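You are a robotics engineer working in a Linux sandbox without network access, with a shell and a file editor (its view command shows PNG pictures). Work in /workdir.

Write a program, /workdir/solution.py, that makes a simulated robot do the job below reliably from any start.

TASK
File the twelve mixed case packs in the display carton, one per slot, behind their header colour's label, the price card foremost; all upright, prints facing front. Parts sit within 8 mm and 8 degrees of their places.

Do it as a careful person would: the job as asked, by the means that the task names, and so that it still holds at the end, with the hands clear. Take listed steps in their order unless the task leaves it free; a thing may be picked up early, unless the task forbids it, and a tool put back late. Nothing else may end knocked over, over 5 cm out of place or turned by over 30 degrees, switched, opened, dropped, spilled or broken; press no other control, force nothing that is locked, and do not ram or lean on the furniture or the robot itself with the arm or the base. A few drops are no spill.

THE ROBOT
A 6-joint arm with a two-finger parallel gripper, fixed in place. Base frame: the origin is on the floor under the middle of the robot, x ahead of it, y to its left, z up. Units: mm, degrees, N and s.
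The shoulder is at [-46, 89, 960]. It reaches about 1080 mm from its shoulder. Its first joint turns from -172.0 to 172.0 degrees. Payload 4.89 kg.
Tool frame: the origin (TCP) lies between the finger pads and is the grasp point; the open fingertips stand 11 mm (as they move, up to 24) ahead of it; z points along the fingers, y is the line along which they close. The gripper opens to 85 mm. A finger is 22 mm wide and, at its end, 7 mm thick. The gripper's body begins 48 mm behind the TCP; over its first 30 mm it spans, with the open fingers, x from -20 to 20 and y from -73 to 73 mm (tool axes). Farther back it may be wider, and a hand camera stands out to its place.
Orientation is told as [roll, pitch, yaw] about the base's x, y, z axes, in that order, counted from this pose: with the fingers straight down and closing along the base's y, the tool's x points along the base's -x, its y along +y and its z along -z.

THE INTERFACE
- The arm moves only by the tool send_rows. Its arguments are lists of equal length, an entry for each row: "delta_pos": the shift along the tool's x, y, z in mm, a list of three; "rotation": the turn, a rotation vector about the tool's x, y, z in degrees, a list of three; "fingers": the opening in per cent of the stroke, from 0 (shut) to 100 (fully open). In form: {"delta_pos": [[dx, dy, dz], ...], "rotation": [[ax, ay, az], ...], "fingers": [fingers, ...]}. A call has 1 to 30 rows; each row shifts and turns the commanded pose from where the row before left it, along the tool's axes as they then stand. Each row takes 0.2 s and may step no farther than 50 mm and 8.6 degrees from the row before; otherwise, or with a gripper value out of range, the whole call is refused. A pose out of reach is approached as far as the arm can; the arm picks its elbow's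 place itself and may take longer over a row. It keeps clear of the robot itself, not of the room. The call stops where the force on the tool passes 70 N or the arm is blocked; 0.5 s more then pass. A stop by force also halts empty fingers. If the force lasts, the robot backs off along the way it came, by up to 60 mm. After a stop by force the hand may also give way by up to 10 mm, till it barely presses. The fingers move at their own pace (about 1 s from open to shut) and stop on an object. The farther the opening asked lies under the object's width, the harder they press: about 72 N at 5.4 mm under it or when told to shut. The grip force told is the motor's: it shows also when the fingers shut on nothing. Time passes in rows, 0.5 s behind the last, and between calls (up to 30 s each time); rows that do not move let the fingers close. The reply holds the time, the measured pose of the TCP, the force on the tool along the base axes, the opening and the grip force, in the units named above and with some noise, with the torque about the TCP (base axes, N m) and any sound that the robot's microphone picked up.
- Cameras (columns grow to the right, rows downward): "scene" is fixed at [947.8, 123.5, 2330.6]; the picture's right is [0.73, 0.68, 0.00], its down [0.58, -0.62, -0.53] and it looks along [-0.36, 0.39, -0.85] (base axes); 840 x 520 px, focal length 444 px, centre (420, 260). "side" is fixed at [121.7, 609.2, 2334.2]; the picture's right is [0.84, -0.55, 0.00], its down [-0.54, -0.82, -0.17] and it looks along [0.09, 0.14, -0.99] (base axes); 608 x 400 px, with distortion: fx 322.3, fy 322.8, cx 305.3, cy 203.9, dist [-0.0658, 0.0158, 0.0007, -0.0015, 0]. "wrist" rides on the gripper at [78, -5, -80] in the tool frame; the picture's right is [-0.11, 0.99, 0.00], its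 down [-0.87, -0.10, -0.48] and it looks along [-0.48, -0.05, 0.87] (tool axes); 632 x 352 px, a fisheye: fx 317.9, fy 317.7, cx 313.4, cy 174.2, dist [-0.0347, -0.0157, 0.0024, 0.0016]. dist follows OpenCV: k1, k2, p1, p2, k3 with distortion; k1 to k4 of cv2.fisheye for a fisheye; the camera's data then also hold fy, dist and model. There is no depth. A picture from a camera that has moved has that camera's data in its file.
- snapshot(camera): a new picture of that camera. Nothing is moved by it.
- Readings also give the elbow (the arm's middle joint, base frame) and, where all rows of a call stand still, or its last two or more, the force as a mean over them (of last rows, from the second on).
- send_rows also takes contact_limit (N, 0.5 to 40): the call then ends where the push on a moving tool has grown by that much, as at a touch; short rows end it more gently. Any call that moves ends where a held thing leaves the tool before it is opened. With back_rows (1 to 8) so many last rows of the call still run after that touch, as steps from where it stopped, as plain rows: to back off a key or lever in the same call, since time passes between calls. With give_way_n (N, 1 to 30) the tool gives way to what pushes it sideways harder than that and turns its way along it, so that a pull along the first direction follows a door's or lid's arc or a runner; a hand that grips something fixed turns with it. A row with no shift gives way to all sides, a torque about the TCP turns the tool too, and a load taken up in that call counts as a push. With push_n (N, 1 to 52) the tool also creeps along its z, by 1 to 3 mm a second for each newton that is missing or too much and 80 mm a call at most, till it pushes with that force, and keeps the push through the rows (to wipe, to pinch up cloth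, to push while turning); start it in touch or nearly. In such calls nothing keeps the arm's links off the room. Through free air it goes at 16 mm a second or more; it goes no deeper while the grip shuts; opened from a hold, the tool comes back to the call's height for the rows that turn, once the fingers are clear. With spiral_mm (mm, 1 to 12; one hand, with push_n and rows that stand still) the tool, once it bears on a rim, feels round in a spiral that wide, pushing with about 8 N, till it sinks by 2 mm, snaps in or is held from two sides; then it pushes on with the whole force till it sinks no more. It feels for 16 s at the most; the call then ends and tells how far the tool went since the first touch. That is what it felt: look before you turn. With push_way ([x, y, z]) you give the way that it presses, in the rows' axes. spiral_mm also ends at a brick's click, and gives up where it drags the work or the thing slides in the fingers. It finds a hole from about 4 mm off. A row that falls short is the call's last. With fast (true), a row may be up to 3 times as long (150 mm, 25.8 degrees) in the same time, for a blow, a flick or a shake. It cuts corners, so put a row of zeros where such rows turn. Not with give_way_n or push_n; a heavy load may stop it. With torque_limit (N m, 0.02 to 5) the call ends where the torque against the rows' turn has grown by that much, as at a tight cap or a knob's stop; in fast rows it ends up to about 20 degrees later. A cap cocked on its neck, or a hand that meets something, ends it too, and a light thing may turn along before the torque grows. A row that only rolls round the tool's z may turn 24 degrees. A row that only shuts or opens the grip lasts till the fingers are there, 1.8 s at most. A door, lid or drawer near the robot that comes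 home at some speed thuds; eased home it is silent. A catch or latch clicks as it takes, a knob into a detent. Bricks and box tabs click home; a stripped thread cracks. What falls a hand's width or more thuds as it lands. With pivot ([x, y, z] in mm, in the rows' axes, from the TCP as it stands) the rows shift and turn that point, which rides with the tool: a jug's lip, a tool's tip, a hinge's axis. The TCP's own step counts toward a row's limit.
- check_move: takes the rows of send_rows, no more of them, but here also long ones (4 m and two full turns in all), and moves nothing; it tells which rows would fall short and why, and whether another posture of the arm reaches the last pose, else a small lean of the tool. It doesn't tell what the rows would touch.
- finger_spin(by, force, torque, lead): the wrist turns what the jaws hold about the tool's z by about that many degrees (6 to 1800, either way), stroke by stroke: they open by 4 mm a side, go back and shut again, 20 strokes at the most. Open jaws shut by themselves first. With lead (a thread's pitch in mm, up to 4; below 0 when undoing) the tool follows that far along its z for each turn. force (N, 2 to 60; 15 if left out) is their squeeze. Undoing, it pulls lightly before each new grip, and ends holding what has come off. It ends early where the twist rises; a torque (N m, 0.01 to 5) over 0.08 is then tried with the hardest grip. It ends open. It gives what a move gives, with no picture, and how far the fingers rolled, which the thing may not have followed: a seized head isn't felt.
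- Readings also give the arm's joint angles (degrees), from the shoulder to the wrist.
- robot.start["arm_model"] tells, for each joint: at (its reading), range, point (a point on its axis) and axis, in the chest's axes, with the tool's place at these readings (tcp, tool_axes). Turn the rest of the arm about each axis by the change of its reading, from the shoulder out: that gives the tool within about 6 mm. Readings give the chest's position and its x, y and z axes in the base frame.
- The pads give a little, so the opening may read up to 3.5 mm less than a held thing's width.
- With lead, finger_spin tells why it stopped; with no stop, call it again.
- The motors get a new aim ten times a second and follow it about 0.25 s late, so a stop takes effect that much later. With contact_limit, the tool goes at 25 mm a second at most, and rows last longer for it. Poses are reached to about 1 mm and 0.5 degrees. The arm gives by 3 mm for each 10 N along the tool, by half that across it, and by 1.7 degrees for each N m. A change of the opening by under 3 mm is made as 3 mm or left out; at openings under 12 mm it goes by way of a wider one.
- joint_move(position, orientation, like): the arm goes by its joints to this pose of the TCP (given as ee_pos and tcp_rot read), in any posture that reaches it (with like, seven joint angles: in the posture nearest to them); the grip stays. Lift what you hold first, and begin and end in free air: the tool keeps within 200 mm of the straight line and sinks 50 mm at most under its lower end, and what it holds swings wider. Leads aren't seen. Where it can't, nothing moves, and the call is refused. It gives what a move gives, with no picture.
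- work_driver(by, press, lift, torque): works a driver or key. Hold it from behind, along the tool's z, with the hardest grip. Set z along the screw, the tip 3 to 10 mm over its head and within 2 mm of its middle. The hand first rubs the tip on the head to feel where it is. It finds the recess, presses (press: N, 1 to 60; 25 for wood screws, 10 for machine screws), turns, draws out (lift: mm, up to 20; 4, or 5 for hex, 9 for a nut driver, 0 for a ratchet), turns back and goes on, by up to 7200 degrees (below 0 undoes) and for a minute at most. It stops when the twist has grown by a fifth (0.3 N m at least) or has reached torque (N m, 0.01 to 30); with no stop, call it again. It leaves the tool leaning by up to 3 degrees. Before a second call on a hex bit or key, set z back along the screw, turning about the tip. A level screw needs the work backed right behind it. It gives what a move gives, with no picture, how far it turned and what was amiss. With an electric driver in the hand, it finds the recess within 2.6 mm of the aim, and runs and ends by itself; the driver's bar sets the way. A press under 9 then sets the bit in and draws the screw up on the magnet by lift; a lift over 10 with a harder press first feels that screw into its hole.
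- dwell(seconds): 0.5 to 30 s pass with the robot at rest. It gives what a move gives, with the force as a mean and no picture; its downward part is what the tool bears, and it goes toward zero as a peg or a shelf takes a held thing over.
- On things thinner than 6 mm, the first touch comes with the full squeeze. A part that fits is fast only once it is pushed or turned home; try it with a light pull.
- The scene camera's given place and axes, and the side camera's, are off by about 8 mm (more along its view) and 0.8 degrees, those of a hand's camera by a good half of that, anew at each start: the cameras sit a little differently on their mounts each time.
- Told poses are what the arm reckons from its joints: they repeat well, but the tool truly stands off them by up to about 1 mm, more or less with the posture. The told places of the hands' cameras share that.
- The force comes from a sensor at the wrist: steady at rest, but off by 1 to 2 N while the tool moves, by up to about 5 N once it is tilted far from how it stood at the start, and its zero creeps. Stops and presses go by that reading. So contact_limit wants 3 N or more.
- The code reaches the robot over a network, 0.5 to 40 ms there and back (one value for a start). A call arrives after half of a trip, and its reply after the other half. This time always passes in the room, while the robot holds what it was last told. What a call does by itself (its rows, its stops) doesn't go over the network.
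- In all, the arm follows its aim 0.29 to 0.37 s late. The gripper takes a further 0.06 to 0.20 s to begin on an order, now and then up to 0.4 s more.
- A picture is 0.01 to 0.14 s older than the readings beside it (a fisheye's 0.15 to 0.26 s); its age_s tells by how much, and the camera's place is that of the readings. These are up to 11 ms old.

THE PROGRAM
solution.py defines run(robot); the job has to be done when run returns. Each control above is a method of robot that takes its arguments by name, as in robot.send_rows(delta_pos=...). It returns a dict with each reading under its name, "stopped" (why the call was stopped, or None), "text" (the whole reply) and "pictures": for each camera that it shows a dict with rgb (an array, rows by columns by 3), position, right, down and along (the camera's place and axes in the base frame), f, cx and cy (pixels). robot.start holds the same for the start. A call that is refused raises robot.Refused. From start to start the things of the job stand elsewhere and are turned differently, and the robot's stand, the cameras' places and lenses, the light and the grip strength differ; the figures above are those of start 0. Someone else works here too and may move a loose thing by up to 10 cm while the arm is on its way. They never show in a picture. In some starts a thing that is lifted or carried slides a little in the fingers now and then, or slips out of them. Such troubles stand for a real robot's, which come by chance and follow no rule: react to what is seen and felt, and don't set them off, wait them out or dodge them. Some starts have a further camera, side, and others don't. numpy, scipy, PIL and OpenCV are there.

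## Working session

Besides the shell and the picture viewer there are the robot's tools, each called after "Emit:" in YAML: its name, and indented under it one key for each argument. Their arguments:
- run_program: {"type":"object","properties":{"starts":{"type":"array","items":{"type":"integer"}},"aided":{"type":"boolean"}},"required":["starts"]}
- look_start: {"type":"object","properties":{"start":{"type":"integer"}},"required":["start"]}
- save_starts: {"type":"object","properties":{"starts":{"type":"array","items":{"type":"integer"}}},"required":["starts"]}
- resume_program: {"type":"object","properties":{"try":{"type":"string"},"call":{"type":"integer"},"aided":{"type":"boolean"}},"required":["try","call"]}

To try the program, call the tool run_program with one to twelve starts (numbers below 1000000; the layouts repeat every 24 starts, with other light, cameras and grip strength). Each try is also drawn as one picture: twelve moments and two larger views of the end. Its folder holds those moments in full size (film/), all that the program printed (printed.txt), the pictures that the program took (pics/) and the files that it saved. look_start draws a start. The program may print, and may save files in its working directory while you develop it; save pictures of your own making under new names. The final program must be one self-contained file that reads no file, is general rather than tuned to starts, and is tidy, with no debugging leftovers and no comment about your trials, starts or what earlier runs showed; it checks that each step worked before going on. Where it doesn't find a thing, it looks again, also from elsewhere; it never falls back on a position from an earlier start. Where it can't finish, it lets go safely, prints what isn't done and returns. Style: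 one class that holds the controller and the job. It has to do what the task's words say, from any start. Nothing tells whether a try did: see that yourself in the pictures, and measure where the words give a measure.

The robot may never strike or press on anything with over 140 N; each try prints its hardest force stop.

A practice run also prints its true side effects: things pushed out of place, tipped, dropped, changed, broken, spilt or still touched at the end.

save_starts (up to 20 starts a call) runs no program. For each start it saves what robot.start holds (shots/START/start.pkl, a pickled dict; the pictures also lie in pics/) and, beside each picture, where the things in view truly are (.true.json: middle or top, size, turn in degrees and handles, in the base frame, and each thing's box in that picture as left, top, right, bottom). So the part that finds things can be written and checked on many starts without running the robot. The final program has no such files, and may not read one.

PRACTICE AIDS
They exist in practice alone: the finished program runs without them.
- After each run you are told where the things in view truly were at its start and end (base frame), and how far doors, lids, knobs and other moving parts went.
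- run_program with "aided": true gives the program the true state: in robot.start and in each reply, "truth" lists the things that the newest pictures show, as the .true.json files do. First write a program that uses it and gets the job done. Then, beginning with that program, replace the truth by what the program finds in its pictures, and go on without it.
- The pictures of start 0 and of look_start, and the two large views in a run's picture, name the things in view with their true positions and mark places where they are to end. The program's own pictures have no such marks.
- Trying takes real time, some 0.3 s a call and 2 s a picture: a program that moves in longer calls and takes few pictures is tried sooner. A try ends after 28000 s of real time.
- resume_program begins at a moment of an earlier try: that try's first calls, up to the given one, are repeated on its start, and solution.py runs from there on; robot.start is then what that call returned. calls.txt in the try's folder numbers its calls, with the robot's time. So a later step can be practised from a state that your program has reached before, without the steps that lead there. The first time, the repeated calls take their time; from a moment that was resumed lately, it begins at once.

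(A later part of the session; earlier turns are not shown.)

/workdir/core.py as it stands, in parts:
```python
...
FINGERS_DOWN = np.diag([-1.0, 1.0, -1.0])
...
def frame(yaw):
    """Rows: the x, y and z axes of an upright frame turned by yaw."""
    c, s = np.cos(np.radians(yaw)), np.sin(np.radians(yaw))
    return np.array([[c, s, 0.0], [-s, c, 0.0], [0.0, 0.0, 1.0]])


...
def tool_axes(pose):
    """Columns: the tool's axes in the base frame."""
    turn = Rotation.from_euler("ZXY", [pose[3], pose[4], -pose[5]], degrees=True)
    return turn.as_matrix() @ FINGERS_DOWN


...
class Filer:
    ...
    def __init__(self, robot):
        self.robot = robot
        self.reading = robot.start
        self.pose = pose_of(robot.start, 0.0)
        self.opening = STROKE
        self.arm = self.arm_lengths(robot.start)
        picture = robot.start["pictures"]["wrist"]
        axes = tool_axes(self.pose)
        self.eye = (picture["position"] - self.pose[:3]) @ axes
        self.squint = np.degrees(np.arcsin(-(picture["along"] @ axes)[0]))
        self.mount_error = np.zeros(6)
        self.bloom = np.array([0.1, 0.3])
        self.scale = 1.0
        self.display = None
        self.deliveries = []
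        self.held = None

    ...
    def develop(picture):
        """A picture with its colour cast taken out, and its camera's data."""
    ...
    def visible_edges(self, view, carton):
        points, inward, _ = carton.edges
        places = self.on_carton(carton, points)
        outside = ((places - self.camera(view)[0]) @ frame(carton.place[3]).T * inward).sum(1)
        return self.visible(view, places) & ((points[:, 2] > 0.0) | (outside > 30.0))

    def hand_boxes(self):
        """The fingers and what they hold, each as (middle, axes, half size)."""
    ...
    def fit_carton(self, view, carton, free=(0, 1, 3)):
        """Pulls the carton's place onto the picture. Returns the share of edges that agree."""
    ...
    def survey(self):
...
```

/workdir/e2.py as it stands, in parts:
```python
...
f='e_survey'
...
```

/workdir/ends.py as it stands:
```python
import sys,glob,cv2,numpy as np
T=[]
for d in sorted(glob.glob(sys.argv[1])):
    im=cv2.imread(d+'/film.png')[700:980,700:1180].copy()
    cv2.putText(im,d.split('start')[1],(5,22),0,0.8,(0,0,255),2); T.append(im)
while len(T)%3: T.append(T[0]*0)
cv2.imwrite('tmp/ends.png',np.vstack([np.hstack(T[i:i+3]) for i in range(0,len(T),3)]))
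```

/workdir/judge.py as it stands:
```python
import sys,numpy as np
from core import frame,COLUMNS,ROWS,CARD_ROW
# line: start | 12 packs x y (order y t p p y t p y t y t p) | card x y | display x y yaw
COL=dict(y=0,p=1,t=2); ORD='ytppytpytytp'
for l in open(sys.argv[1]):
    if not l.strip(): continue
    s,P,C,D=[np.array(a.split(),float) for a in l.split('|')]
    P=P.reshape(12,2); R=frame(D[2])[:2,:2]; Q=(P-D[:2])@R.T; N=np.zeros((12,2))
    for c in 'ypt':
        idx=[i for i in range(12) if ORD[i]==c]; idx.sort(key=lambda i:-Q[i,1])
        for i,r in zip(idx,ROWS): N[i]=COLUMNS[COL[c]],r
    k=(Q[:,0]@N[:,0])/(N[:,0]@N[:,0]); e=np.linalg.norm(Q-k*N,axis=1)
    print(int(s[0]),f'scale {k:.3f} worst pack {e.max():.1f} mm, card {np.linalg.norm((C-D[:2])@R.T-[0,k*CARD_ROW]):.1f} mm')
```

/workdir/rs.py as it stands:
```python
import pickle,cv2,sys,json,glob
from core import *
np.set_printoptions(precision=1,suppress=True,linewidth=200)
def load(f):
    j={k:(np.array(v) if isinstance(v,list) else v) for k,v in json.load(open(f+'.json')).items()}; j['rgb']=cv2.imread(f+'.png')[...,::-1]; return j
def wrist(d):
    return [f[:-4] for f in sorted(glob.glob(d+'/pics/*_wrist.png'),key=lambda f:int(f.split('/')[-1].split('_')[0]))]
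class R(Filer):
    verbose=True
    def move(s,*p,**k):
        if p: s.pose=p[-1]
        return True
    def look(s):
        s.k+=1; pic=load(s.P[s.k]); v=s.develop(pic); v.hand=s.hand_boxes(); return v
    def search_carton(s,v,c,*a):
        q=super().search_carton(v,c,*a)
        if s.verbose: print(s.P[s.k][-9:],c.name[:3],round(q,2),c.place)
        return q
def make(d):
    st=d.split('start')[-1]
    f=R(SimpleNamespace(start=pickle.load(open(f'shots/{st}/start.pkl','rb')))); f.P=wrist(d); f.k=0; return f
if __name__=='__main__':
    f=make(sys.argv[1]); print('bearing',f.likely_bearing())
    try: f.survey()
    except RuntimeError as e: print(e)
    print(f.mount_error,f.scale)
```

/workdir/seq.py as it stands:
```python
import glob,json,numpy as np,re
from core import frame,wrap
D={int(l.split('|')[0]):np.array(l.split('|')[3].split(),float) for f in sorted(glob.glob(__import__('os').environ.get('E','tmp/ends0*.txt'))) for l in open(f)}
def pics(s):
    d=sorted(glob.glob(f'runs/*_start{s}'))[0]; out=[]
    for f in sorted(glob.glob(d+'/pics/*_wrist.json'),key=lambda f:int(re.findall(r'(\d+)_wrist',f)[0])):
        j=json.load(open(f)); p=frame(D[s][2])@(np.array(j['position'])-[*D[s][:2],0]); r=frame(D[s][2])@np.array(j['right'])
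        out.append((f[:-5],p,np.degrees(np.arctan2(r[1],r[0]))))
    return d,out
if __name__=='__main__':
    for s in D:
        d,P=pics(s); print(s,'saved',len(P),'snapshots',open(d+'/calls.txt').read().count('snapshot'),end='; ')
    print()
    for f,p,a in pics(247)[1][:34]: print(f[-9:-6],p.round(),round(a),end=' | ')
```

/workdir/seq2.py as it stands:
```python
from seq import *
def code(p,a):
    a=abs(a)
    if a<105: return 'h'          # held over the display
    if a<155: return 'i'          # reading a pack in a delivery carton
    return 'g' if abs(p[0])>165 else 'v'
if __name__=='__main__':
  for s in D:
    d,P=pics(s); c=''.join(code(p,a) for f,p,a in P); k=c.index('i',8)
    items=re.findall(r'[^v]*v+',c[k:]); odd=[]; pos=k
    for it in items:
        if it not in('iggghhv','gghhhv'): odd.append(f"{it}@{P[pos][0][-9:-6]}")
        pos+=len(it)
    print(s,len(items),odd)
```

View /workdir/tmp/m.png

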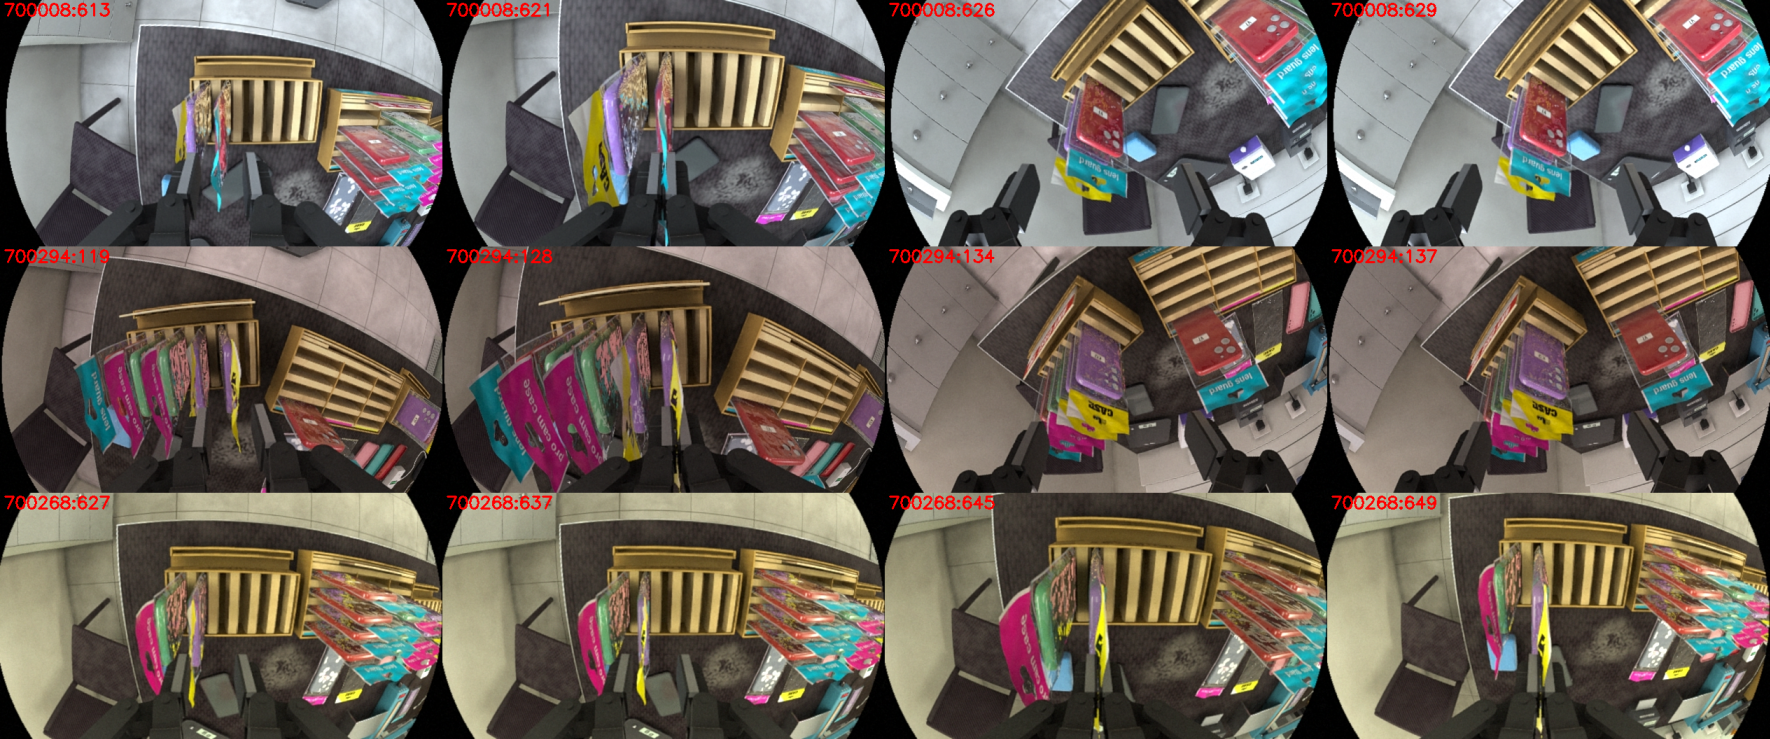

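Emit:
run_program:
  starts: [840001,840027,840053,840079,840105,840131,840157,840183,840209,840235,840261,840287]

```text
start 840001: the program ran to its end; ended at 1457 s after 779 calls; force stops 0; side effects: none; picture: runs/047_start840001/film.png
truly, at the start (base frame, mm): yellow-topped case pack middle [273.0, 850.0, 863.0], turned 49.0 degrees; teal-topped case pack middle [248.0, 872.0, 863.0], turned 49.0 degrees; pink-topped case pack middle [222.0, 894.0, 863.0], turned 49.0 degrees; pink-topped case pack middle [762.0, 390.0, 863.0], turned -137.0 degrees; yellow-topped case pack middle [785.0, 366.0, 863.0], turned -137.0 degrees; teal-topped case pack middle [349.0, 786.0, 863.0], turned 49.0 degrees; pink-topped case pack middle [693.0, 463.0, 863.0], turned -137.0 degrees; yellow-topped case pack middle [715.0, 439.0, 863.0], turned -137.0 degrees; teal-topped case pack middle [297.0, 829.0, 863.0], turned 49.0 degrees; yellow-topped case pack middle [322.0, 808.0, 863.0], turned 49.0 degrees; teal-topped case pack middle [738.0, 415.0, 863.0], turned -137.0 degrees; pink-topped case pack middle [807.0, 343.0, 863.0], turned -137.0 degrees; price card middle [688.0, 349.0, 793.0], turned -47.0 degrees; display carton middle [494.0, 607.0, 772.0], turned -35.0 degrees
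truly, at the end (base frame, mm): yellow-topped case pack middle [407.0, 664.0, 863.0], turned -36.0 degrees; teal-topped case pack middle [561.0, 516.0, 863.0], turned -36.0 degrees; pink-topped case pack middle [489.0, 597.0, 863.0], turned -36.0 degrees; pink-topped case pack middle [513.0, 628.0, 863.0], turned -36.0 degrees; yellow-topped case pack middle [385.0, 637.0, 863.0], turned -36.0 degrees; teal-topped case pack middle [596.0, 564.0, 863.0], turned -36.0 degrees; pink-topped case pack middle [529.0, 651.0, 863.0], turned -36.0 degrees; yellow-topped case pack middle [437.0, 710.0, 863.0], turned -36.0 degrees; teal-topped case pack middle [578.0, 541.0, 863.0], turned -36.0 degrees; yellow-topped case pack middle [420.0, 683.0, 863.0], turned -36.0 degrees; teal-topped case pack middle [615.0, 588.0, 863.0], turned -36.0 degrees; pink-topped case pack middle [470.0, 573.0, 863.0], turned -36.0 degrees; price card middle [457.0, 555.0, 793.0], turned -36.0 degrees; display carton middle [495.0, 607.0, 772.0], turned -36.0 degrees
Everything is filed.

start 840027: the program ran to its end; ended at 1203 s after 634 calls; force stops 0; side effects: none; picture: runs/047_start840027/film.png
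truly, at the start (base frame, mm): yellow-topped case pack middle [185.0, 825.0, 874.0], turned 54.0 degrees; teal-topped case pack middle [756.0, 335.0, 874.0], turned 53.0 degrees; pink-topped case pack middle [785.0, 313.0, 874.0], turned 53.0 degrees; pink-topped case pack middle [244.0, 782.0, 874.0], turned 54.0 degrees; yellow-topped case pack middle [274.0, 760.0, 874.0], turned 54.0 degrees; teal-topped case pack middle [156.0, 846.0, 874.0], turned 54.0 degrees; pink-topped case pack middle [698.0, 380.0, 874.0], turned -127.0 degrees; yellow-topped case pack middle [215.0, 803.0, 874.0], turned -126.0 degrees; teal-topped case pack middle [640.0, 424.0, 874.0], turned -127.0 degrees; yellow-topped case pack middle [728.0, 357.0, 874.0], turned -127.0 degrees; teal-topped case pack middle [670.0, 402.0, 874.0], turned -127.0 degrees; pink-topped case pack middle [303.0, 739.0, 874.0], turned -126.0 degrees; price card middle [661.0, 295.0, 796.0], turned -37.0 degrees; delivery carton middle [221.0, 775.0, 773.0], turned -36.0 degrees
truly, at the end (base frame, mm): yellow-topped case pack middle [359.0, 613.0, 874.0], turned -39.0 degrees; teal-topped case pack middle [536.0, 461.0, 874.0], turned -39.0 degrees; pink-topped case pack middle [448.0, 539.0, 874.0], turned -39.0 degrees; pink-topped case pack middle [467.0, 560.0, 874.0], turned -39.0 degrees; yellow-topped case pack middle [396.0, 662.0, 874.0], turned -39.0 degrees; teal-topped case pack middle [560.0, 491.0, 874.0], turned -39.0 degrees; pink-topped case pack middle [514.0, 617.0, 874.0], turned -39.0 degrees; yellow-topped case pack middle [381.0, 639.0, 874.0], turned -39.0 degrees; teal-topped case pack middle [607.0, 545.0, 874.0], turned -39.0 degrees; yellow-topped case pack middle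 [426.0, 692.0, 874.0], turned -39.0 degrees; teal-topped case pack middle [583.0, 517.0, 874.0], turned -39.0 degrees; pink-topped case pack middle [488.0, 589.0, 874.0], turned -39.0 degrees; price card middle [430.0, 516.0, 796.0], turned -39.0 degrees; display carton middle [475.0, 570.0, 773.0], turned -39.0 degrees
Everything is filed.

start 840053: the program ran to its end; ended at 1126 s after 610 calls; force stops 0; side effects: none; picture: runs/047_start840053/film.png
truly, at the start (base frame, mm): yellow-topped case pack middle [228.0, 763.0, 876.0], turned 45.0 degrees; teal-topped case pack middle [176.0, 815.0, 876.0], turned 45.0 degrees; pink-topped case pack middle [765.0, 307.0, 876.0], turned -132.0 degrees; pink-topped case pack middle [151.0, 841.0, 876.0], turned 45.0 degrees; yellow-topped case pack middle [202.0, 789.0, 876.0], turned 45.0 degrees; teal-topped case pack middle [684.0, 381.0, 876.0], turned -132.0 degrees; pink-topped case pack middle [281.0, 710.0, 876.0], turned 45.0 degrees; yellow-topped case pack middle [658.0, 404.0, 876.0], turned -132.0 degrees; teal-topped case pack middle [255.0, 736.0, 876.0], turned 45.0 degrees; yellow-topped case pack middle [739.0, 331.0, 876.0], turned -132.0 degrees; teal-topped case pack middle [712.0, 355.0, 876.0], turned -132.0 degrees; pink-topped case pack middle [631.0, 429.0, 876.0], turned -132.0 degrees; price card middle [641.0, 298.0, 798.0], turned -42.0 degrees; delivery carton middle [688.0, 351.0, 775.0], turned -42.0 degrees
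truly, at the end (base frame, mm): yellow-topped case pack middle [384.0, 658.0, 876.0], turned -42.0 degrees; teal-topped case pack middle [512.0, 450.0, 876.0], turned -42.0 degrees; pink-topped case pack middle [429.0, 534.0, 876.0], turned -42.0 degrees; pink-topped case pack middle [453.0, 561.0, 876.0], turned -42.0 degrees; yellow-topped case pack middle [361.0, 632.0, 876.0], turned -42.0 degrees; teal-topped case pack middle [584.0, 531.0, 876.0], turned -42.0 degrees; pink-topped case pack middle [476.0, 585.0, 876.0], turned -42.0 degrees; yellow-topped case pack middle [406.0, 682.0, 876.0], turned -42.0 degrees; teal-topped case pack middle [538.0, 481.0, 876.0], turned -42.0 degrees; yellow-topped case pack middle [339.0, 606.0, 876.0], turned -42.0 degrees; teal-topped case pack middle [562.0, 506.0, 876.0], turned -42.0 degrees; pink-topped case pack middle [493.0, 606.0, 876.0], turned -42.0 degrees; price card middle [408.0, 511.0, 798.0], turned -42.0 degrees; display carton middle [456.0, 563.0, 775.0], turned -42.0 degrees
Everything is filed.

start 840079: the program ran to its end; ended at 1407 s after 712 calls; force stops 0; side effects: none; picture: runs/047_start840079/film.png
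truly, at the start (base frame, mm): yellow-topped case pack middle [822.0, 232.0, 890.0], turned -134.0 degrees; teal-topped case pack middle [412.0, 672.0, 890.0], turned 43.0 degrees; pink-topped case pack middle [769.0, 283.0, 890.0], turned -134.0 degrees; pink-topped case pack middle [742.0, 309.0, 890.0], turned -134.0 degrees; yellow-topped case pack middle [361.0, 726.0, 890.0], turned 43.0 degrees; teal-topped case pack middle [437.0, 646.0, 890.0], turned 43.0 degrees; pink-topped case pack middle [849.0, 207.0, 890.0], turned -134.0 degrees; yellow-topped case pack middle [387.0, 699.0, 890.0], turned 43.0 degrees; teal-topped case pack middle [311.0, 779.0, 890.0], turned 43.0 degrees; yellow-topped case pack middle [796.0, 258.0, 890.0], turned -134.0 degrees; teal-topped case pack middle [875.0, 181.0, 890.0], turned -134.0 degrees; pink-topped case pack middle [336.0, 752.0, 890.0], turned 43.0 degrees; price card middle [749.0, 177.0, 812.0], turned -44.0 degrees
truly, at the end (base frame, mm): yellow-topped case pack middle [519.0, 568.0, 890.0], turned -46.0 degrees; teal-topped case pack middle [683.0, 395.0, 890.0], turned -46.0 degrees; pink-topped case pack middle [608.0, 489.0, 890.0], turned -46.0 degrees; pink-topped case pack middle [632.0, 513.0, 890.0], turned -46.0 degrees; yellow-topped case pack middle [473.0, 523.0, 890.0], turned -47.0 degrees; teal-topped case pack middle [716.0, 426.0, 890.0], turned -46.0 degrees; pink-topped case pack middle [553.0, 437.0, 890.0], turned -46.0 degrees; yellow-topped case pack middle [495.0, 543.0, 890.0], turned -46.0 degrees; teal-topped case pack middle [660.0, 375.0, 890.0], turned -46.0 degrees; yellow-topped case pack middle [551.0, 597.0, 890.0], turned -46.0 degrees; teal-topped case pack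 middle [637.0, 355.0, 890.0], turned -46.0 degrees; pink-topped case pack middle [580.0, 462.0, 890.0], turned -47.0 degrees; price card middle [534.0, 418.0, 812.0], turned -46.0 degrees; display carton middle [585.0, 467.0, 789.0], turned -46.0 degrees
Everything is filed.

start 840105: the program ran to its end; ended at 1242 s after 661 calls; force stops 0; side effects: none; picture: runs/047_start840105/film.png
truly, at the start (base frame, mm): yellow-topped case pack middle [858.0, 280.0, 878.0], turned -137.0 degrees; teal-topped case pack middle [316.0, 800.0, 878.0], turned 40.0 degrees; pink-topped case pack middle [810.0, 332.0, 878.0], turned -137.0 degrees; pink-topped case pack middle [361.0, 745.0, 878.0], turned 40.0 degrees; yellow-topped case pack middle [384.0, 718.0, 878.0], turned 40.0 degrees; teal-topped case pack middle [761.0, 383.0, 878.0], turned -137.0 degrees; pink-topped case pack middle [293.0, 827.0, 878.0], turned 40.0 degrees; yellow-topped case pack middle [406.0, 691.0, 878.0], turned 40.0 degrees; teal-topped case pack middle [786.0, 357.0, 878.0], turned -137.0 degrees; yellow-topped case pack middle [882.0, 254.0, 878.0], turned -137.0 degrees; teal-topped case pack middle [338.0, 773.0, 878.0], turned 40.0 degrees; pink-topped case pack middle [838.0, 301.0, 878.0], turned -137.0 degrees; price card middle [760.0, 256.0, 803.0], turned -47.0 degrees
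truly, at the end (base frame, mm): yellow-topped case pack middle [503.0, 610.0, 878.0], turned -50.0 degrees; teal-topped case pack middle [622.0, 411.0, 878.0], turned -50.0 degrees; pink-topped case pack middle [622.0, 562.0, 878.0], turned -50.0 degrees; pink-topped case pack middle [578.0, 522.0, 878.0], turned -50.0 degrees; yellow-topped case pack middle [529.0, 631.0, 878.0], turned -50.0 degrees; teal-topped case pack middle [694.0, 476.0, 878.0], turned -50.0 degrees; pink-topped case pack middle [551.0, 501.0, 878.0], turned -50.0 degrees; yellow-topped case pack middle [555.0, 652.0, 878.0], turned -50.0 degrees; teal-topped case pack middle [669.0, 454.0, 878.0], turned -50.0 degrees; yellow-topped case pack middle [473.0, 585.0, 878.0], turned -50.0 degrees; teal-topped case pack middle [644.0, 431.0, 878.0], turned -50.0 degrees; pink-topped case pack middle [598.0, 543.0, 878.0], turned -50.0 degrees; price card middle [527.0, 483.0, 803.0], turned -50.0 degrees; display carton middle [580.0, 526.0, 780.0], turned -50.0 degrees; delivery carton middle [333.0, 749.0, 780.0], turned -50.0 degrees
Everything is filed.

start 840131: the program ran to its end; ended at 1424 s after 764 calls; force stops 0; side effects: none; picture: runs/047_start840131/film.png
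truly, at the start (base frame, mm): yellow-topped case pack middle [393.0, 761.0, 884.0], turned -145.0 degrees; teal-topped case pack middle [357.0, 813.0, 884.0], turned 35.0 degrees; pink-topped case pack middle [417.0, 728.0, 884.0], turned 35.0 degrees; pink-topped case pack middle [337.0, 841.0, 884.0], turned -145.0 degrees; yellow-topped case pack middle [377.0, 784.0, 884.0], turned 35.0 degrees; teal-topped case pack middle [433.0, 705.0, 884.0], turned 35.0 degrees; pink-topped case pack middle [855.0, 319.0, 884.0], turned 39.0 degrees; yellow-topped case pack middle [829.0, 351.0, 884.0], turned 39.0 degrees; teal-topped case pack middle [899.0, 266.0, 884.0], turned -141.0 degrees; yellow-topped case pack middle [784.0, 405.0, 884.0], turned 39.0 degrees; teal-topped case pack middle [811.0, 373.0, 884.0], turned -141.0 degrees; pink-topped case pack middle [877.0, 293.0, 884.0], turned 39.0 degrees; price card middle [776.0, 281.0, 810.0], turned -51.0 degrees
truly, at the end (base frame, mm): yellow-topped case pack middle [520.0, 612.0, 884.0], turned -42.0 degrees; teal-topped case pack middle [687.0, 467.0, 884.0], turned -42.0 degrees; pink-topped case pack middle [623.0, 562.0, 884.0], turned -41.0 degrees; pink-topped case pack middle [604.0, 543.0, 884.0], turned -42.0 degrees; yellow-topped case pack middle [499.0, 591.0, 884.0], turned -42.0 degrees; teal-topped case pack middle [705.0, 490.0, 884.0], turned -41.0 degrees; pink-topped case pack middle [649.0, 592.0, 884.0], turned -41.0 degrees; yellow-topped case pack middle [543.0, 640.0, 884.0], turned -42.0 degrees; teal-topped case pack middle [667.0, 446.0, 884.0], turned -41.0 degrees; yellow-topped case pack middle [560.0, 661.0, 884.0], turned -41.0 degrees; teal-topped case pack middle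 [729.0, 512.0, 884.0], turned -41.0 degrees; pink-topped case pack middle [581.0, 513.0, 884.0], turned -41.0 degrees; price card middle [564.0, 496.0, 810.0], turned -41.0 degrees; display carton middle [609.0, 547.0, 788.0], turned -41.0 degrees
Everything is filed.

start 840157: the program ran to its end; ended at 1047 s after 553 calls; force stops 0; side effects: none; picture: runs/047_start840157/film.png
truly, at the start (base frame, mm): yellow-topped case pack middle [230.0, 743.0, 875.0], turned 51.0 degrees; teal-topped case pack middle [290.0, 694.0, 875.0], turned 51.0 degrees; pink-topped case pack middle [317.0, 672.0, 875.0], turned -129.0 degrees; pink-topped case pack middle [202.0, 765.0, 875.0], turned 51.0 degrees; yellow-topped case pack middle [345.0, 650.0, 875.0], turned 51.0 degrees; teal-topped case pack middle [262.0, 716.0, 875.0], turned -129.0 degrees; pink-topped case pack middle [745.0, 255.0, 875.0], turned 51.0 degrees; yellow-topped case pack middle [689.0, 299.0, 875.0], turned -129.0 degrees; teal-topped case pack middle [712.0, 281.0, 875.0], turned -129.0 degrees; yellow-topped case pack middle [795.0, 215.0, 875.0], turned 51.0 degrees; teal-topped case pack middle [767.0, 237.0, 875.0], turned -129.0 degrees; pink-topped case pack middle [656.0, 325.0, 875.0], turned -129.0 degrees; price card middle [673.0, 199.0, 799.0], turned -39.0 degrees; delivery carton middle [716.0, 253.0, 777.0], turned -39.0 degrees
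truly, at the end (base frame, mm): yellow-topped case pack middle [397.0, 545.0, 875.0], turned -37.0 degrees; teal-topped case pack middle [596.0, 432.0, 875.0], turned -36.0 degrees; pink-topped case pack middle [489.0, 478.0, 875.0], turned -37.0 degrees; pink-topped case pack middle [468.0, 452.0, 875.0], turned -37.0 degrees; yellow-topped case pack middle [417.0, 572.0, 875.0], turned -37.0 degrees; teal-topped case pack middle [576.0, 405.0, 875.0], turned -37.0 degrees; pink-topped case pack middle [508.0, 506.0, 875.0], turned -37.0 degrees; yellow-topped case pack middle [433.0, 593.0, 875.0], turned -37.0 degrees; teal-topped case pack middle [619.0, 465.0, 875.0], turned -37.0 degrees; yellow-topped case pack middle [378.0, 519.0, 875.0], turned -37.0 degrees; teal-topped case pack middle [560.0, 383.0, 875.0], turned -37.0 degrees; pink-topped case pack middle [529.0, 531.0, 875.0], turned -37.0 degrees; price card middle [451.0, 426.0, 799.0], turned -37.0 degrees; display carton middle [492.0, 482.0, 777.0], turned -37.0 degrees
Everything is filed.

start 840183: the program ran to its end; ended at 1146 s after 604 calls; force stops 0; side effects: none; picture: runs/047_start840183/film.png
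truly, at the start (base frame, mm): yellow-topped case pack middle [155.0, 864.0, 863.0], turned 55.0 degrees; teal-topped case pack middle [264.0, 787.0, 863.0], turned 55.0 degrees; pink-topped case pack middle [738.0, 379.0, 863.0], turned -133.0 degrees; pink-topped case pack middle [291.0, 767.0, 863.0], turned 55.0 degrees; yellow-topped case pack middle [209.0, 826.0, 863.0], turned 55.0 degrees; teal-topped case pack middle [241.0, 803.0, 863.0], turned 55.0 degrees; pink-topped case pack middle [669.0, 444.0, 863.0], turned -133.0 degrees; yellow-topped case pack middle [645.0, 467.0, 863.0], turned -133.0 degrees; teal-topped case pack middle [718.0, 398.0, 863.0], turned -133.0 degrees; yellow-topped case pack middle [767.0, 352.0, 863.0], turned -133.0 degrees; teal-topped case pack middle [186.0, 842.0, 863.0], turned 55.0 degrees; pink-topped case pack middle [694.0, 421.0, 863.0], turned -133.0 degrees; price card middle [647.0, 351.0, 791.0], turned -43.0 degrees; delivery carton middle [692.0, 399.0, 770.0], turned -43.0 degrees; display carton middle [437.0, 578.0, 770.0], turned -50.0 degrees
truly, at the end (base frame, mm): yellow-topped case pack middle [361.0, 655.0, 863.0], turned -50.0 degrees; teal-topped case pack middle [525.0, 511.0, 863.0], turned -50.0 degrees; pink-topped case pack middle [405.0, 552.0, 863.0], turned -50.0 degrees; pink-topped case pack middle [427.0, 571.0, 863.0], turned -50.0 degrees; yellow-topped case pack middle [383.0, 675.0, 863.0], turned -50.0 degrees; teal-topped case pack middle [499.0, 490.0, 863.0], turned -50.0 degrees; pink-topped case pack middle [480.0, 617.0, 863.0], turned -50.0 degrees; yellow-topped case pack middle [407.0, 693.0, 863.0], turned -50.0 degrees; teal-topped case pack middle [550.0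, 535.0, 863.0], turned -50.0 degrees; yellow-topped case pack middle [339.0, 637.0, 863.0], turned -49.0 degrees; teal-topped case pack middle [478.0, 473.0, 863.0], turned -50.0 degrees; pink-topped case pack middle [457.0, 596.0, 863.0], turned -50.0 degrees; price card middle [388.0, 537.0, 791.0], turned -50.0 degrees; display carton middle [437.0, 578.0, 770.0], turned -50.0 degrees; delivery carton middle [215.0, 800.0, 770.0], turned -35.0 degrees
Everything is filed.

start 840209: the program ran to its end; ended at 1081 s after 593 calls; force stops 0; side effects: none; picture: runs/047_start840209/film.png
truly, at the start (base frame, mm): yellow-topped case pack middle [227.0, 805.0, 874.0], turned 40.0 degrees; teal-topped case pack middle [249.0, 778.0, 874.0], turned 40.0 degrees; pink-topped case pack middle [809.0, 239.0, 874.0], turned -135.0 degrees; pink-topped case pack middle [293.0, 725.0, 874.0], turned 40.0 degrees; yellow-topped case pack middle [688.0, 363.0, 874.0], turned 45.0 degrees; teal-topped case pack middle [717.0, 333.0, 874.0], turned -135.0 degrees; pink-topped case pack middle [765.0, 284.0, 874.0], turned 45.0 degrees; yellow-topped case pack middle [337.0, 672.0, 874.0], turned 40.0 degrees; teal-topped case pack middle [275.0, 746.0, 874.0], turned 40.0 degrees; yellow-topped case pack middle [737.0, 313.0, 874.0], turned 45.0 degrees; teal-topped case pack middle [785.0, 264.0, 874.0], turned -135.0 degrees; pink-topped case pack middle [315.0, 699.0, 874.0], turned -140.0 degrees; price card middle [690.0, 238.0, 800.0], turned -45.0 degrees; delivery carton middle [738.0, 285.0, 778.0], turned -45.0 degrees
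truly, at the end (base frame, mm): yellow-topped case pack middle [401.0, 546.0, 874.0], turned -36.0 degrees; teal-topped case pack middle [602.0, 444.0, 874.0], turned -36.0 degrees; pink-topped case pack middle [489.0, 480.0, 874.0], turned -36.0 degrees; pink-topped case pack middle [513.0, 511.0, 874.0], turned -36.0 degrees; yellow-topped case pack middle [457.0, 623.0, 874.0], turned -36.0 degrees; teal-topped case pack middle [635.0, 493.0, 874.0], turned -36.0 degrees; pink-topped case pack middle [546.0, 558.0, 874.0], turned -36.0 degrees; yellow-topped case pack middle [422.0, 576.0, 874.0], turned -36.0 degrees; teal-topped case pack middle [621.0, 472.0, 874.0], turned -36.0 degrees; yellow-topped case pack middle [441.0, 602.0, 874.0], turned -36.0 degrees; teal-topped case pack middle [581.0, 417.0, 874.0], turned -36.0 degrees; pink-topped case pack middle [532.0, 537.0, 874.0], turned -36.0 degrees; price card middle [476.0, 461.0, 800.0], turned -36.0 degrees; display carton middle [515.0, 515.0, 778.0], turned -36.0 degrees
Everything is filed.

start 840235: the program ran to its end; ended at 1155 s after 634 calls; force stops 0; side effects: none; picture: runs/047_start840235/film.png
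truly, at the start (base frame, mm): yellow-topped case pack middle [860.0, 202.0, 862.0], turned -143.0 degrees; teal-topped case pack middle [884.0, 171.0, 862.0], turned -143.0 degrees; pink-topped case pack middle [422.0, 672.0, 862.0], turned 38.0 degrees; pink-topped case pack middle [442.0, 646.0, 862.0], turned 38.0 degrees; yellow-topped case pack middle [919.0, 124.0, 862.0], turned 37.0 degrees; teal-topped case pack middle [482.0, 595.0, 862.0], turned 38.0 degrees; pink-topped case pack middle [462.0, 621.0, 862.0], turned -142.0 degrees; yellow-topped case pack middle [845.0, 224.0, 862.0], turned -143.0 degrees; teal-topped case pack middle [385.0, 719.0, 862.0], turned 38.0 degrees; yellow-topped case pack middle [822.0, 254.0, 862.0], turned 37.0 degrees; teal-topped case pack middle [900.0, 149.0, 862.0], turned -143.0 degrees; pink-topped case pack middle [401.0, 698.0, 862.0], turned -142.0 degrees; price card middle [807.0, 138.0, 792.0], turned -53.0 degrees; delivery carton middle [420.0, 646.0, 772.0], turned -52.0 degrees
truly, at the end (base frame, mm): yellow-topped case pack middle [527.0, 469.0, 862.0], turned -47.0 degrees; teal-topped case pack middle [711.0, 357.0, 862.0], turned -47.0 degrees; pink-topped case pack middle [599.0, 394.0, 862.0], turned -47.0 degrees; pink-topped case pack middle [622.0, 414.0, 862.0], turned -47.0 degrees; yellow-topped case pack middle [504.0, 450.0, 862.0], turned -47.0 degrees; teal-topped case pack middle [692.0, 336.0, 862.0], turned -47.0 degrees; pink-topped case pack middle [643.0, 436.0, 862.0], turned -47.0 degrees; yellow-topped case pack middle [547.0, 488.0, 862.0], turned -47.0 degrees; teal-topped case pack middle [671.0, 318.0, 862.0], turned -47.0 degrees; yellow-topped case pack middle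 [572.0, 512.0, 862.0], turned -47.0 degrees; teal-topped case pack middle [648.0, 298.0, 862.0], turned -47.0 degrees; pink-topped case pack middle [573.0, 369.0, 862.0], turned -47.0 degrees; price card middle [556.0, 354.0, 792.0], turned -47.0 degrees; display carton middle [602.0, 398.0, 772.0], turned -47.0 degrees; delivery carton middle [420.0, 646.0, 772.0], turned -52.0 degrees
Everything is filed.

start 840261: the program ran to its end; ended at 1336 s after 713 calls; force stops 0; side effects: none; picture: runs/047_start840261/film.png
truly, at the start (base frame, mm): yellow-topped case pack middle [772.0, 287.0, 869.0], turned 51.0 degrees; teal-topped case pack middle [720.0, 330.0, 869.0], turned 51.0 degrees; pink-topped case pack middle [227.0, 733.0, 869.0], turned 33.0 degrees; pink-topped case pack middle [668.0, 372.0, 869.0], turned 51.0 degrees; yellow-topped case pack middle [642.0, 393.0, 869.0], turned 51.0 degrees; teal-topped case pack middle [264.0, 677.0, 869.0], turned 33.0 degrees; pink-topped case pack middle [282.0, 650.0, 869.0], turned -147.0 degrees; yellow-topped case pack middle [694.0, 351.0, 869.0], turned -129.0 degrees; teal-topped case pack middle [245.0, 705.0, 869.0], turned -147.0 degrees; yellow-topped case pack middle [208.0, 761.0, 869.0], turned -147.0 degrees; teal-topped case pack middle [190.0, 789.0, 869.0], turned -147.0 degrees; pink-topped case pack middle [746.0, 308.0, 869.0], turned -129.0 degrees; price card middle [657.0, 274.0, 798.0], turned -39.0 degrees; display carton middle [454.0, 512.0, 777.0], turned -47.0 degrees; delivery carton middle [223.0, 707.0, 777.0], turned -57.0 degrees
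truly, at the end (base frame, mm): yellow-topped case pack middle [352.0, 562.0, 869.0], turned -47.0 degrees; teal-topped case pack middle [570.0, 473.0, 869.0], turned -47.0 degrees; pink-topped case pack middle [447.0, 503.0, 869.0], turned -47.0 degrees; pink-topped case pack middle [497.0, 550.0, 869.0], turned -48.0 degrees; yellow-topped case pack middle [423.0, 629.0, 869.0], turned -48.0 degrees; teal-topped case pack middle [543.0, 446.0, 869.0], turned -48.0 degrees; pink-topped case pack middle [471.0, 525.0, 869.0], turned -48.0 degrees; yellow-topped case pack middle [402.0, 607.0, 869.0], turned -48.0 degrees; teal-topped case pack middle [524.0, 430.0, 869.0], turned -48.0 degrees; yellow-topped case pack middle [374.0, 585.0, 869.0], turned -48.0 degrees; teal-topped case pack middle [499.0, 407.0, 869.0], turned -48.0 degrees; pink-topped case pack middle [424.0, 482.0, 869.0], turned -48.0 degrees; price card middle [408.0, 468.0, 798.0], turned -47.0 degrees; display carton middle [455.0, 512.0, 777.0], turned -47.0 degrees; delivery carton middle [223.0, 706.0, 777.0], turned -57.0 degrees
Everything is filed.

start 840287: the program ran to its end; ended at 1079 s after 594 calls; force stops 0; side effects: none; picture: runs/047_start840287/film.png
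truly, at the start (base frame, mm): yellow-topped case pack middle [392.0, 774.0, 860.0], turned 57.0 degrees; teal-topped case pack middle [359.0, 795.0, 860.0], turned 57.0 degrees; pink-topped case pack middle [420.0, 756.0, 860.0], turned 57.0 degrees; pink-topped case pack middle [853.0, 369.0, 860.0], turned -151.0 degrees; yellow-topped case pack middle [475.0, 720.0, 860.0], turned 57.0 degrees; teal-topped case pack middle [503.0, 703.0, 860.0], turned 57.0 degrees; pink-topped case pack middle [901.0, 282.0, 860.0], turned -151.0 degrees; yellow-topped case pack middle [917.0, 252.0, 860.0], turned -151.0 degrees; teal-topped case pack middle [885.0, 311.0, 860.0], turned -151.0 degrees; yellow-topped case pack middle [448.0, 738.0, 860.0], turned 57.0 degrees; teal-topped case pack middle [869.0, 339.0, 860.0], turned -151.0 degrees; pink-topped case pack middle [933.0, 224.0, 860.0], turned -151.0 degrees; price card middle [823.0, 254.0, 790.0], turned -61.0 degrees; display carton middle [646.0, 492.0, 769.0], turned -42.0 degrees
truly, at the end (base frame, mm): yellow-topped case pack middle [561.0, 554.0, 860.0], turned -42.0 degrees; teal-topped case pack middle [701.0, 394.0, 860.0], turned -42.0 degrees; pink-topped case pack middle [640.0, 483.0, 860.0], turned -42.0 degrees; pink-topped case pack middle [681.0, 530.0, 860.0], turned -42.0 degrees; yellow-topped case pack middle [601.0, 601.0, 860.0], turned -42.0 degrees; teal-topped case pack middle [721.0, 418.0, 860.0], turned -42.0 degrees; pink-topped case pack middle [665.0, 512.0, 860.0], turned -42.0 degrees; yellow-topped case pack middle [543.0, 536.0, 860.0], turned -42.0 degrees; teal-topped case pack middle [739.0, 438.0, 860.0], turned -42.0 degrees; yellow-topped case pack middle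 [580.0, 578.0, 860.0], turned -42.0 degrees; teal-topped case pack middle [760.0, 463.0, 860.0], turned -42.0 degrees; pink-topped case pack middle [619.0, 463.0, 860.0], turned -42.0 degrees; price card middle [603.0, 443.0, 790.0], turned -42.0 degrees; display carton middle [646.0, 492.0, 769.0], turned -42.0 degrees
Everything is filed.
```

```bash
cd /workdir && cat > tmp/ends047.txt <<'EOF'
840001|407 664 561 516 489 597 513 628 385 637 596 564 529 651 437 710 578 541 420 683 615 588 470 573|457 555|495 607 -36
840027|359 613 536 461 448 539 467 560 396 662 560 491 514 617 381 639 607 545 426 692 583 517 488 589|430 516|475 570 -39
840053|384 658 512 450 429 534 453 561 361 632 584 531 476 585 406 682 538 481 339 606 562 506 493 606|408 511|456 563 -42
840079|519 568 683 395 608 489 632 513 473 523 716 426 553 437 495 543 660 375 551 597 637 355 580 462|534 418|585 467 -46
840105|503 610 622 411 622 562 578 522 529 631 694 476 551 501 555 652 669 454 473 585 644 431 598 543|527 483|580 526 -50
840131|520 612 687 467 623 562 604 543 499 591 705 490 649 592 543 640 667 446 560 661 729 512 581 513|564 496|609 547 -41
840157|397 545 596 432 489 478 468 452 417 572 576 405 508 506 433 593 619 465 378 519 560 383 529 531|451 426|492 482 -37
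840183|361 655 525 511 405 552 427 571 383 675 499 490 480 617 407 693 550 535 339 637 478 473 457 596|388 537|437 578 -50
840209|401 546 602 444 489 480 513 511 457 623 635 493 546 558 422 576 621 472 441 602 581 417 532 537|476 461|515 515 -36
840235|527 469 711 357 599 394 622 414 504 450 692 336 643 436 547 488 671 318 572 512 648 298 573 369|556 354|602 398 -47
840261|352 562 570 473 447 503 497 550 423 629 543 446 471 525 402 607 524 430 374 585 499 407 424 482|408 468|455 512 -47
840287|561 554 701 394 640 483 681 530 601 601 721 418 665 512 543 536 739 438 580 578 760 463 619 463|603 443|646 492 -42
EOF
python3 judge.py tmp/ends047.txt; E=tmp/ends047.txt python3 seq2.py; python3 ends.py 'runs/047_*'; cmp solution.py good_v4.py && echo same
```

```text
840001 scale 0.986 worst pack 5.9 mm, card 0.7 mm
840027 scale 1.082 worst pack 4.4 mm, card 1.5 mm
840053 scale 1.080 worst pack 5.8 mm, card 1.0 mm
840079 scale 1.095 worst pack 6.1 mm, card 1.6 mm
840105 scale 1.049 worst pack 5.1 mm, card 1.5 mm
840131 scale 1.029 worst pack 5.4 mm, card 0.5 mm
840157 scale 1.050 worst pack 5.2 mm, card 1.0 mm
840183 scale 0.995 worst pack 4.3 mm, card 1.8 mm
840209 scale 1.027 worst pack 4.4 mm, card 1.2 mm
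840235 scale 0.968 worst pack 4.6 mm, card 0.8 mm
840261 scale 0.993 worst pack 4.1 mm, card 1.1 mm
840287 scale 0.978 worst pack 4.7 mm, card 1.1 mm
840001 13 ['iggghhhhhv@075', 'iggiggiggghhhhv@187', 'iggiggghhhv@290', 'iggghhhv@688']
840027 13 []
840053 13 ['iggghhhhv@172']
840079 13 ['iggghhhv@462', 'iggghhhhv@528', 'iggghhhv@612']
840105 13 ['iggghhhv@514']
840131 13 ['igggiggghhv@053', 'iggghhhv@576']
840157 13 []
840183 13 ['iggghhhhhv@332']
840209 14 ['iggv@057', 'giggghhv@071', 'iggghhhv@217']
840235 13 ['iggghhiggghhv@166', 'gghhhvv@257', 'hhhhvv@307']
840261 13 ['iggghhhhv@073', 'iggghhhhv@181']
840287 13 ['igiggghhv@336', 'iggiiggghhv@428']
same
```

View /workdir/tmp/ends.png

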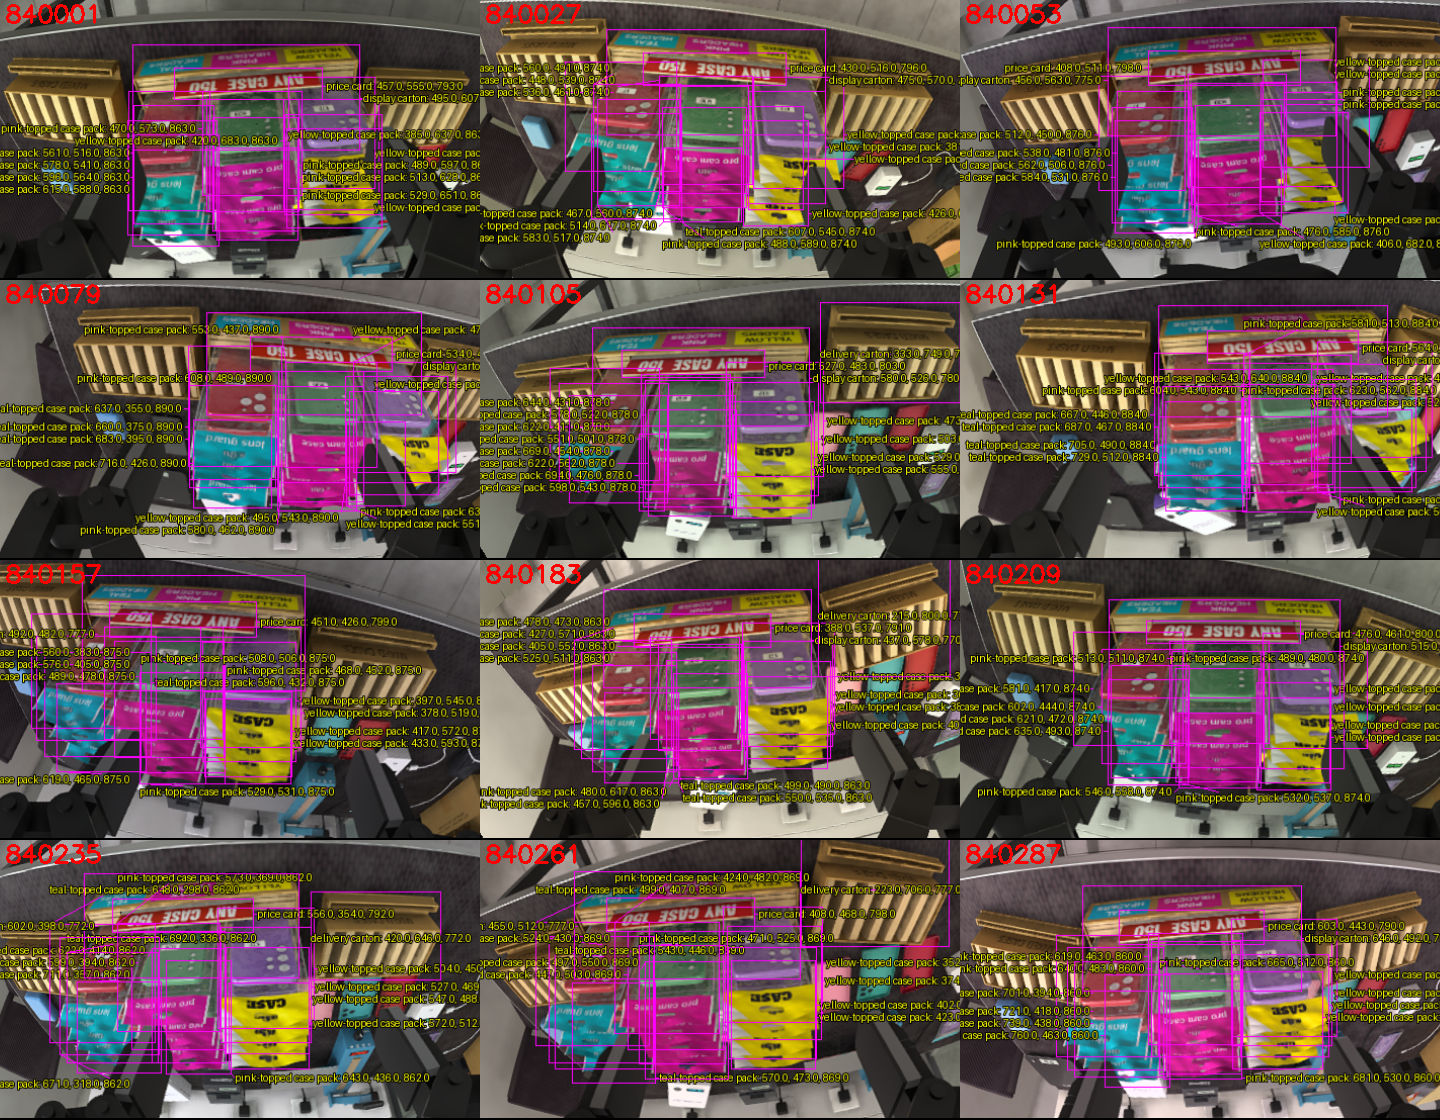

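```bash
cd /workdir && python3 - <<'EOF'
import glob,cv2,numpy as np
rows=[]
for s,lo in((840001,187),(840001,290),(840287,336),(840287,428)):
    d=f'runs/047_start{s}'; N=sorted(int(f.split('/')[-1].split('_')[0]) for f in glob.glob(d+'/pics/*_wrist.png'))[1:]
    L=[l.split() for l in open(d+'/calls.txt')]; S=[int(l[0]) for l in L if l[-1]=='snapshot']; k=N.index(lo)
    print(s,lo,''.join('P' if l[-1]=='snapshot' else 'm' for l in L if S[k]<=int(l[0])<=S[k+9] and l[-1]!='dwell'))
    ims=[]
    for n in N[k+1:k+4]:
        im=cv2.imread(f'{d}/pics/{n:03d}_wrist.png'); cv2.putText(im,f'{s}:{n}',(5,26),0,1,(0,0,255),2); ims.append(im)
    rows.append(np.hstack(ims))
cv2.imwrite('tmp/m.png',cv2.resize(np.vstack([rows[0],rows[3]]),None,fx=.6,fy=.6,interpolation=cv2.INTER_AREA))
EOF
cmp solution.py good_v4.py && echo unchanged
```

```text
840001 187 PmPmPmPmPmPmPmPmmmmmmPmP
840001 290 PmPmPmPmPmmmmmmmPmPmPmPmmmmmmmmmmmmmmmmmP
840287 336 PmPmPmPmmmmmmmPmPmPmPmmmmmmmmmmmmPmP
840287 428 PmPmmmmmmPmmmPmPmPmmmmmmmmPmPmPmP
unchanged
```

View /workdir/tmp/m.png

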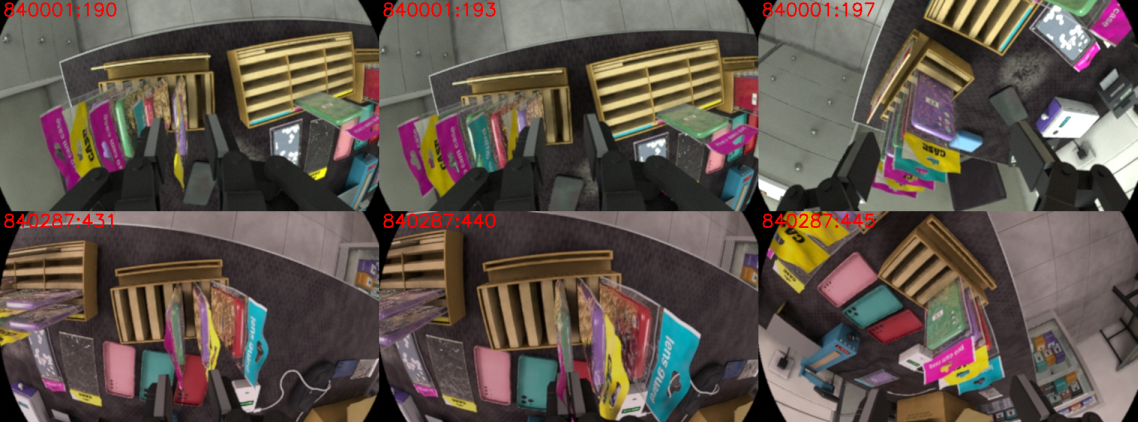

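Emit:
save_starts:
  starts: [840001]

```text
shots/840001: start.pkl, pics/000_scene.true.json, pics/000_wrist.true.json, pics/000_side.true.json
```

```bash
cd /workdir && cat > q1.py <<'EOF'
from rs import *
d='runs/047_start840001'; f=make(d); f.verbose=False; start=f.robot.start
ax=lambda p:Rotation.from_matrix(np.array([p[k] for k in('right','down','along')]).T).as_matrix()
rel=tool_axes(f.pose).T@ax(start['pictures']['wrist'])
f.survey(); C=f.deliveries[1]; base=C.place.copy(); f.reading=dict(grip_width=26.5)
N=[int(p.split('/')[-1].split('_')[0]) for p in f.P]
for lo,gone,ks in((187,2,(1,2,4,5,7)),(290,3,(1,2,4))):
    for s in C.packs[:gone]: s.full=False
    for k in ks:
        i=N.index(lo)+k; pic=load(f.P[i]); A=ax(pic)@rel.T; y,l,t=Rotation.from_matrix(A@FINGERS_DOWN).as_euler('ZXY',degrees=True)
        f.pose=np.r_[pic['position']-A@f.eye,y,l,-t]; v=f.develop(pic); v.hand=f.hand_boxes(); C.place=base.copy()
        q0=f.fit_carton(v,C); e=C.place-base; C.place=base.copy(); q=f.search_carton(v,C,160.,40.); m=C.place-base
        print(N[i],'grasp' if k%3==1 else 'find',round(q0,2),np.r_[(frame(base[3])@e[:3])[:2],e[3]],'search',round(q,2),(frame(base[3])@m[:3])[:2],f.visible_edges(v,C).sum())
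EOF
python3 q1.py
```

```text
190 grasp 0.6 [-0.   0.9 -0.1] search 0.6 [-0.   0.9] 304
193 find 0.61 [ 0.2  0.7 -0.1] search 0.61 [0.2 0.7] 318
200 grasp 0.54 [-0.   1.4 -0. ] search 0.6 [-0.1 -6.2] 290
203 find 0.68 [ 0.4  0.2 -0.1] search 0.69 [0.4 0.2] 317
209 grasp 0.52 [0.1 1.4 0. ] search 0.66 [ 0.1 -6.1] 288
293 grasp 0.66 [-0.2  0.9 -0.1] search 0.66 [-0.2  0.9] 365
296 find 0.64 [ 0.8  0.7 -0.1] search 0.64 [0.8 0.7] 344
302 grasp 0.57 [ 0.   1.4 -0. ] search 0.57 [0.  1.4] 371
```

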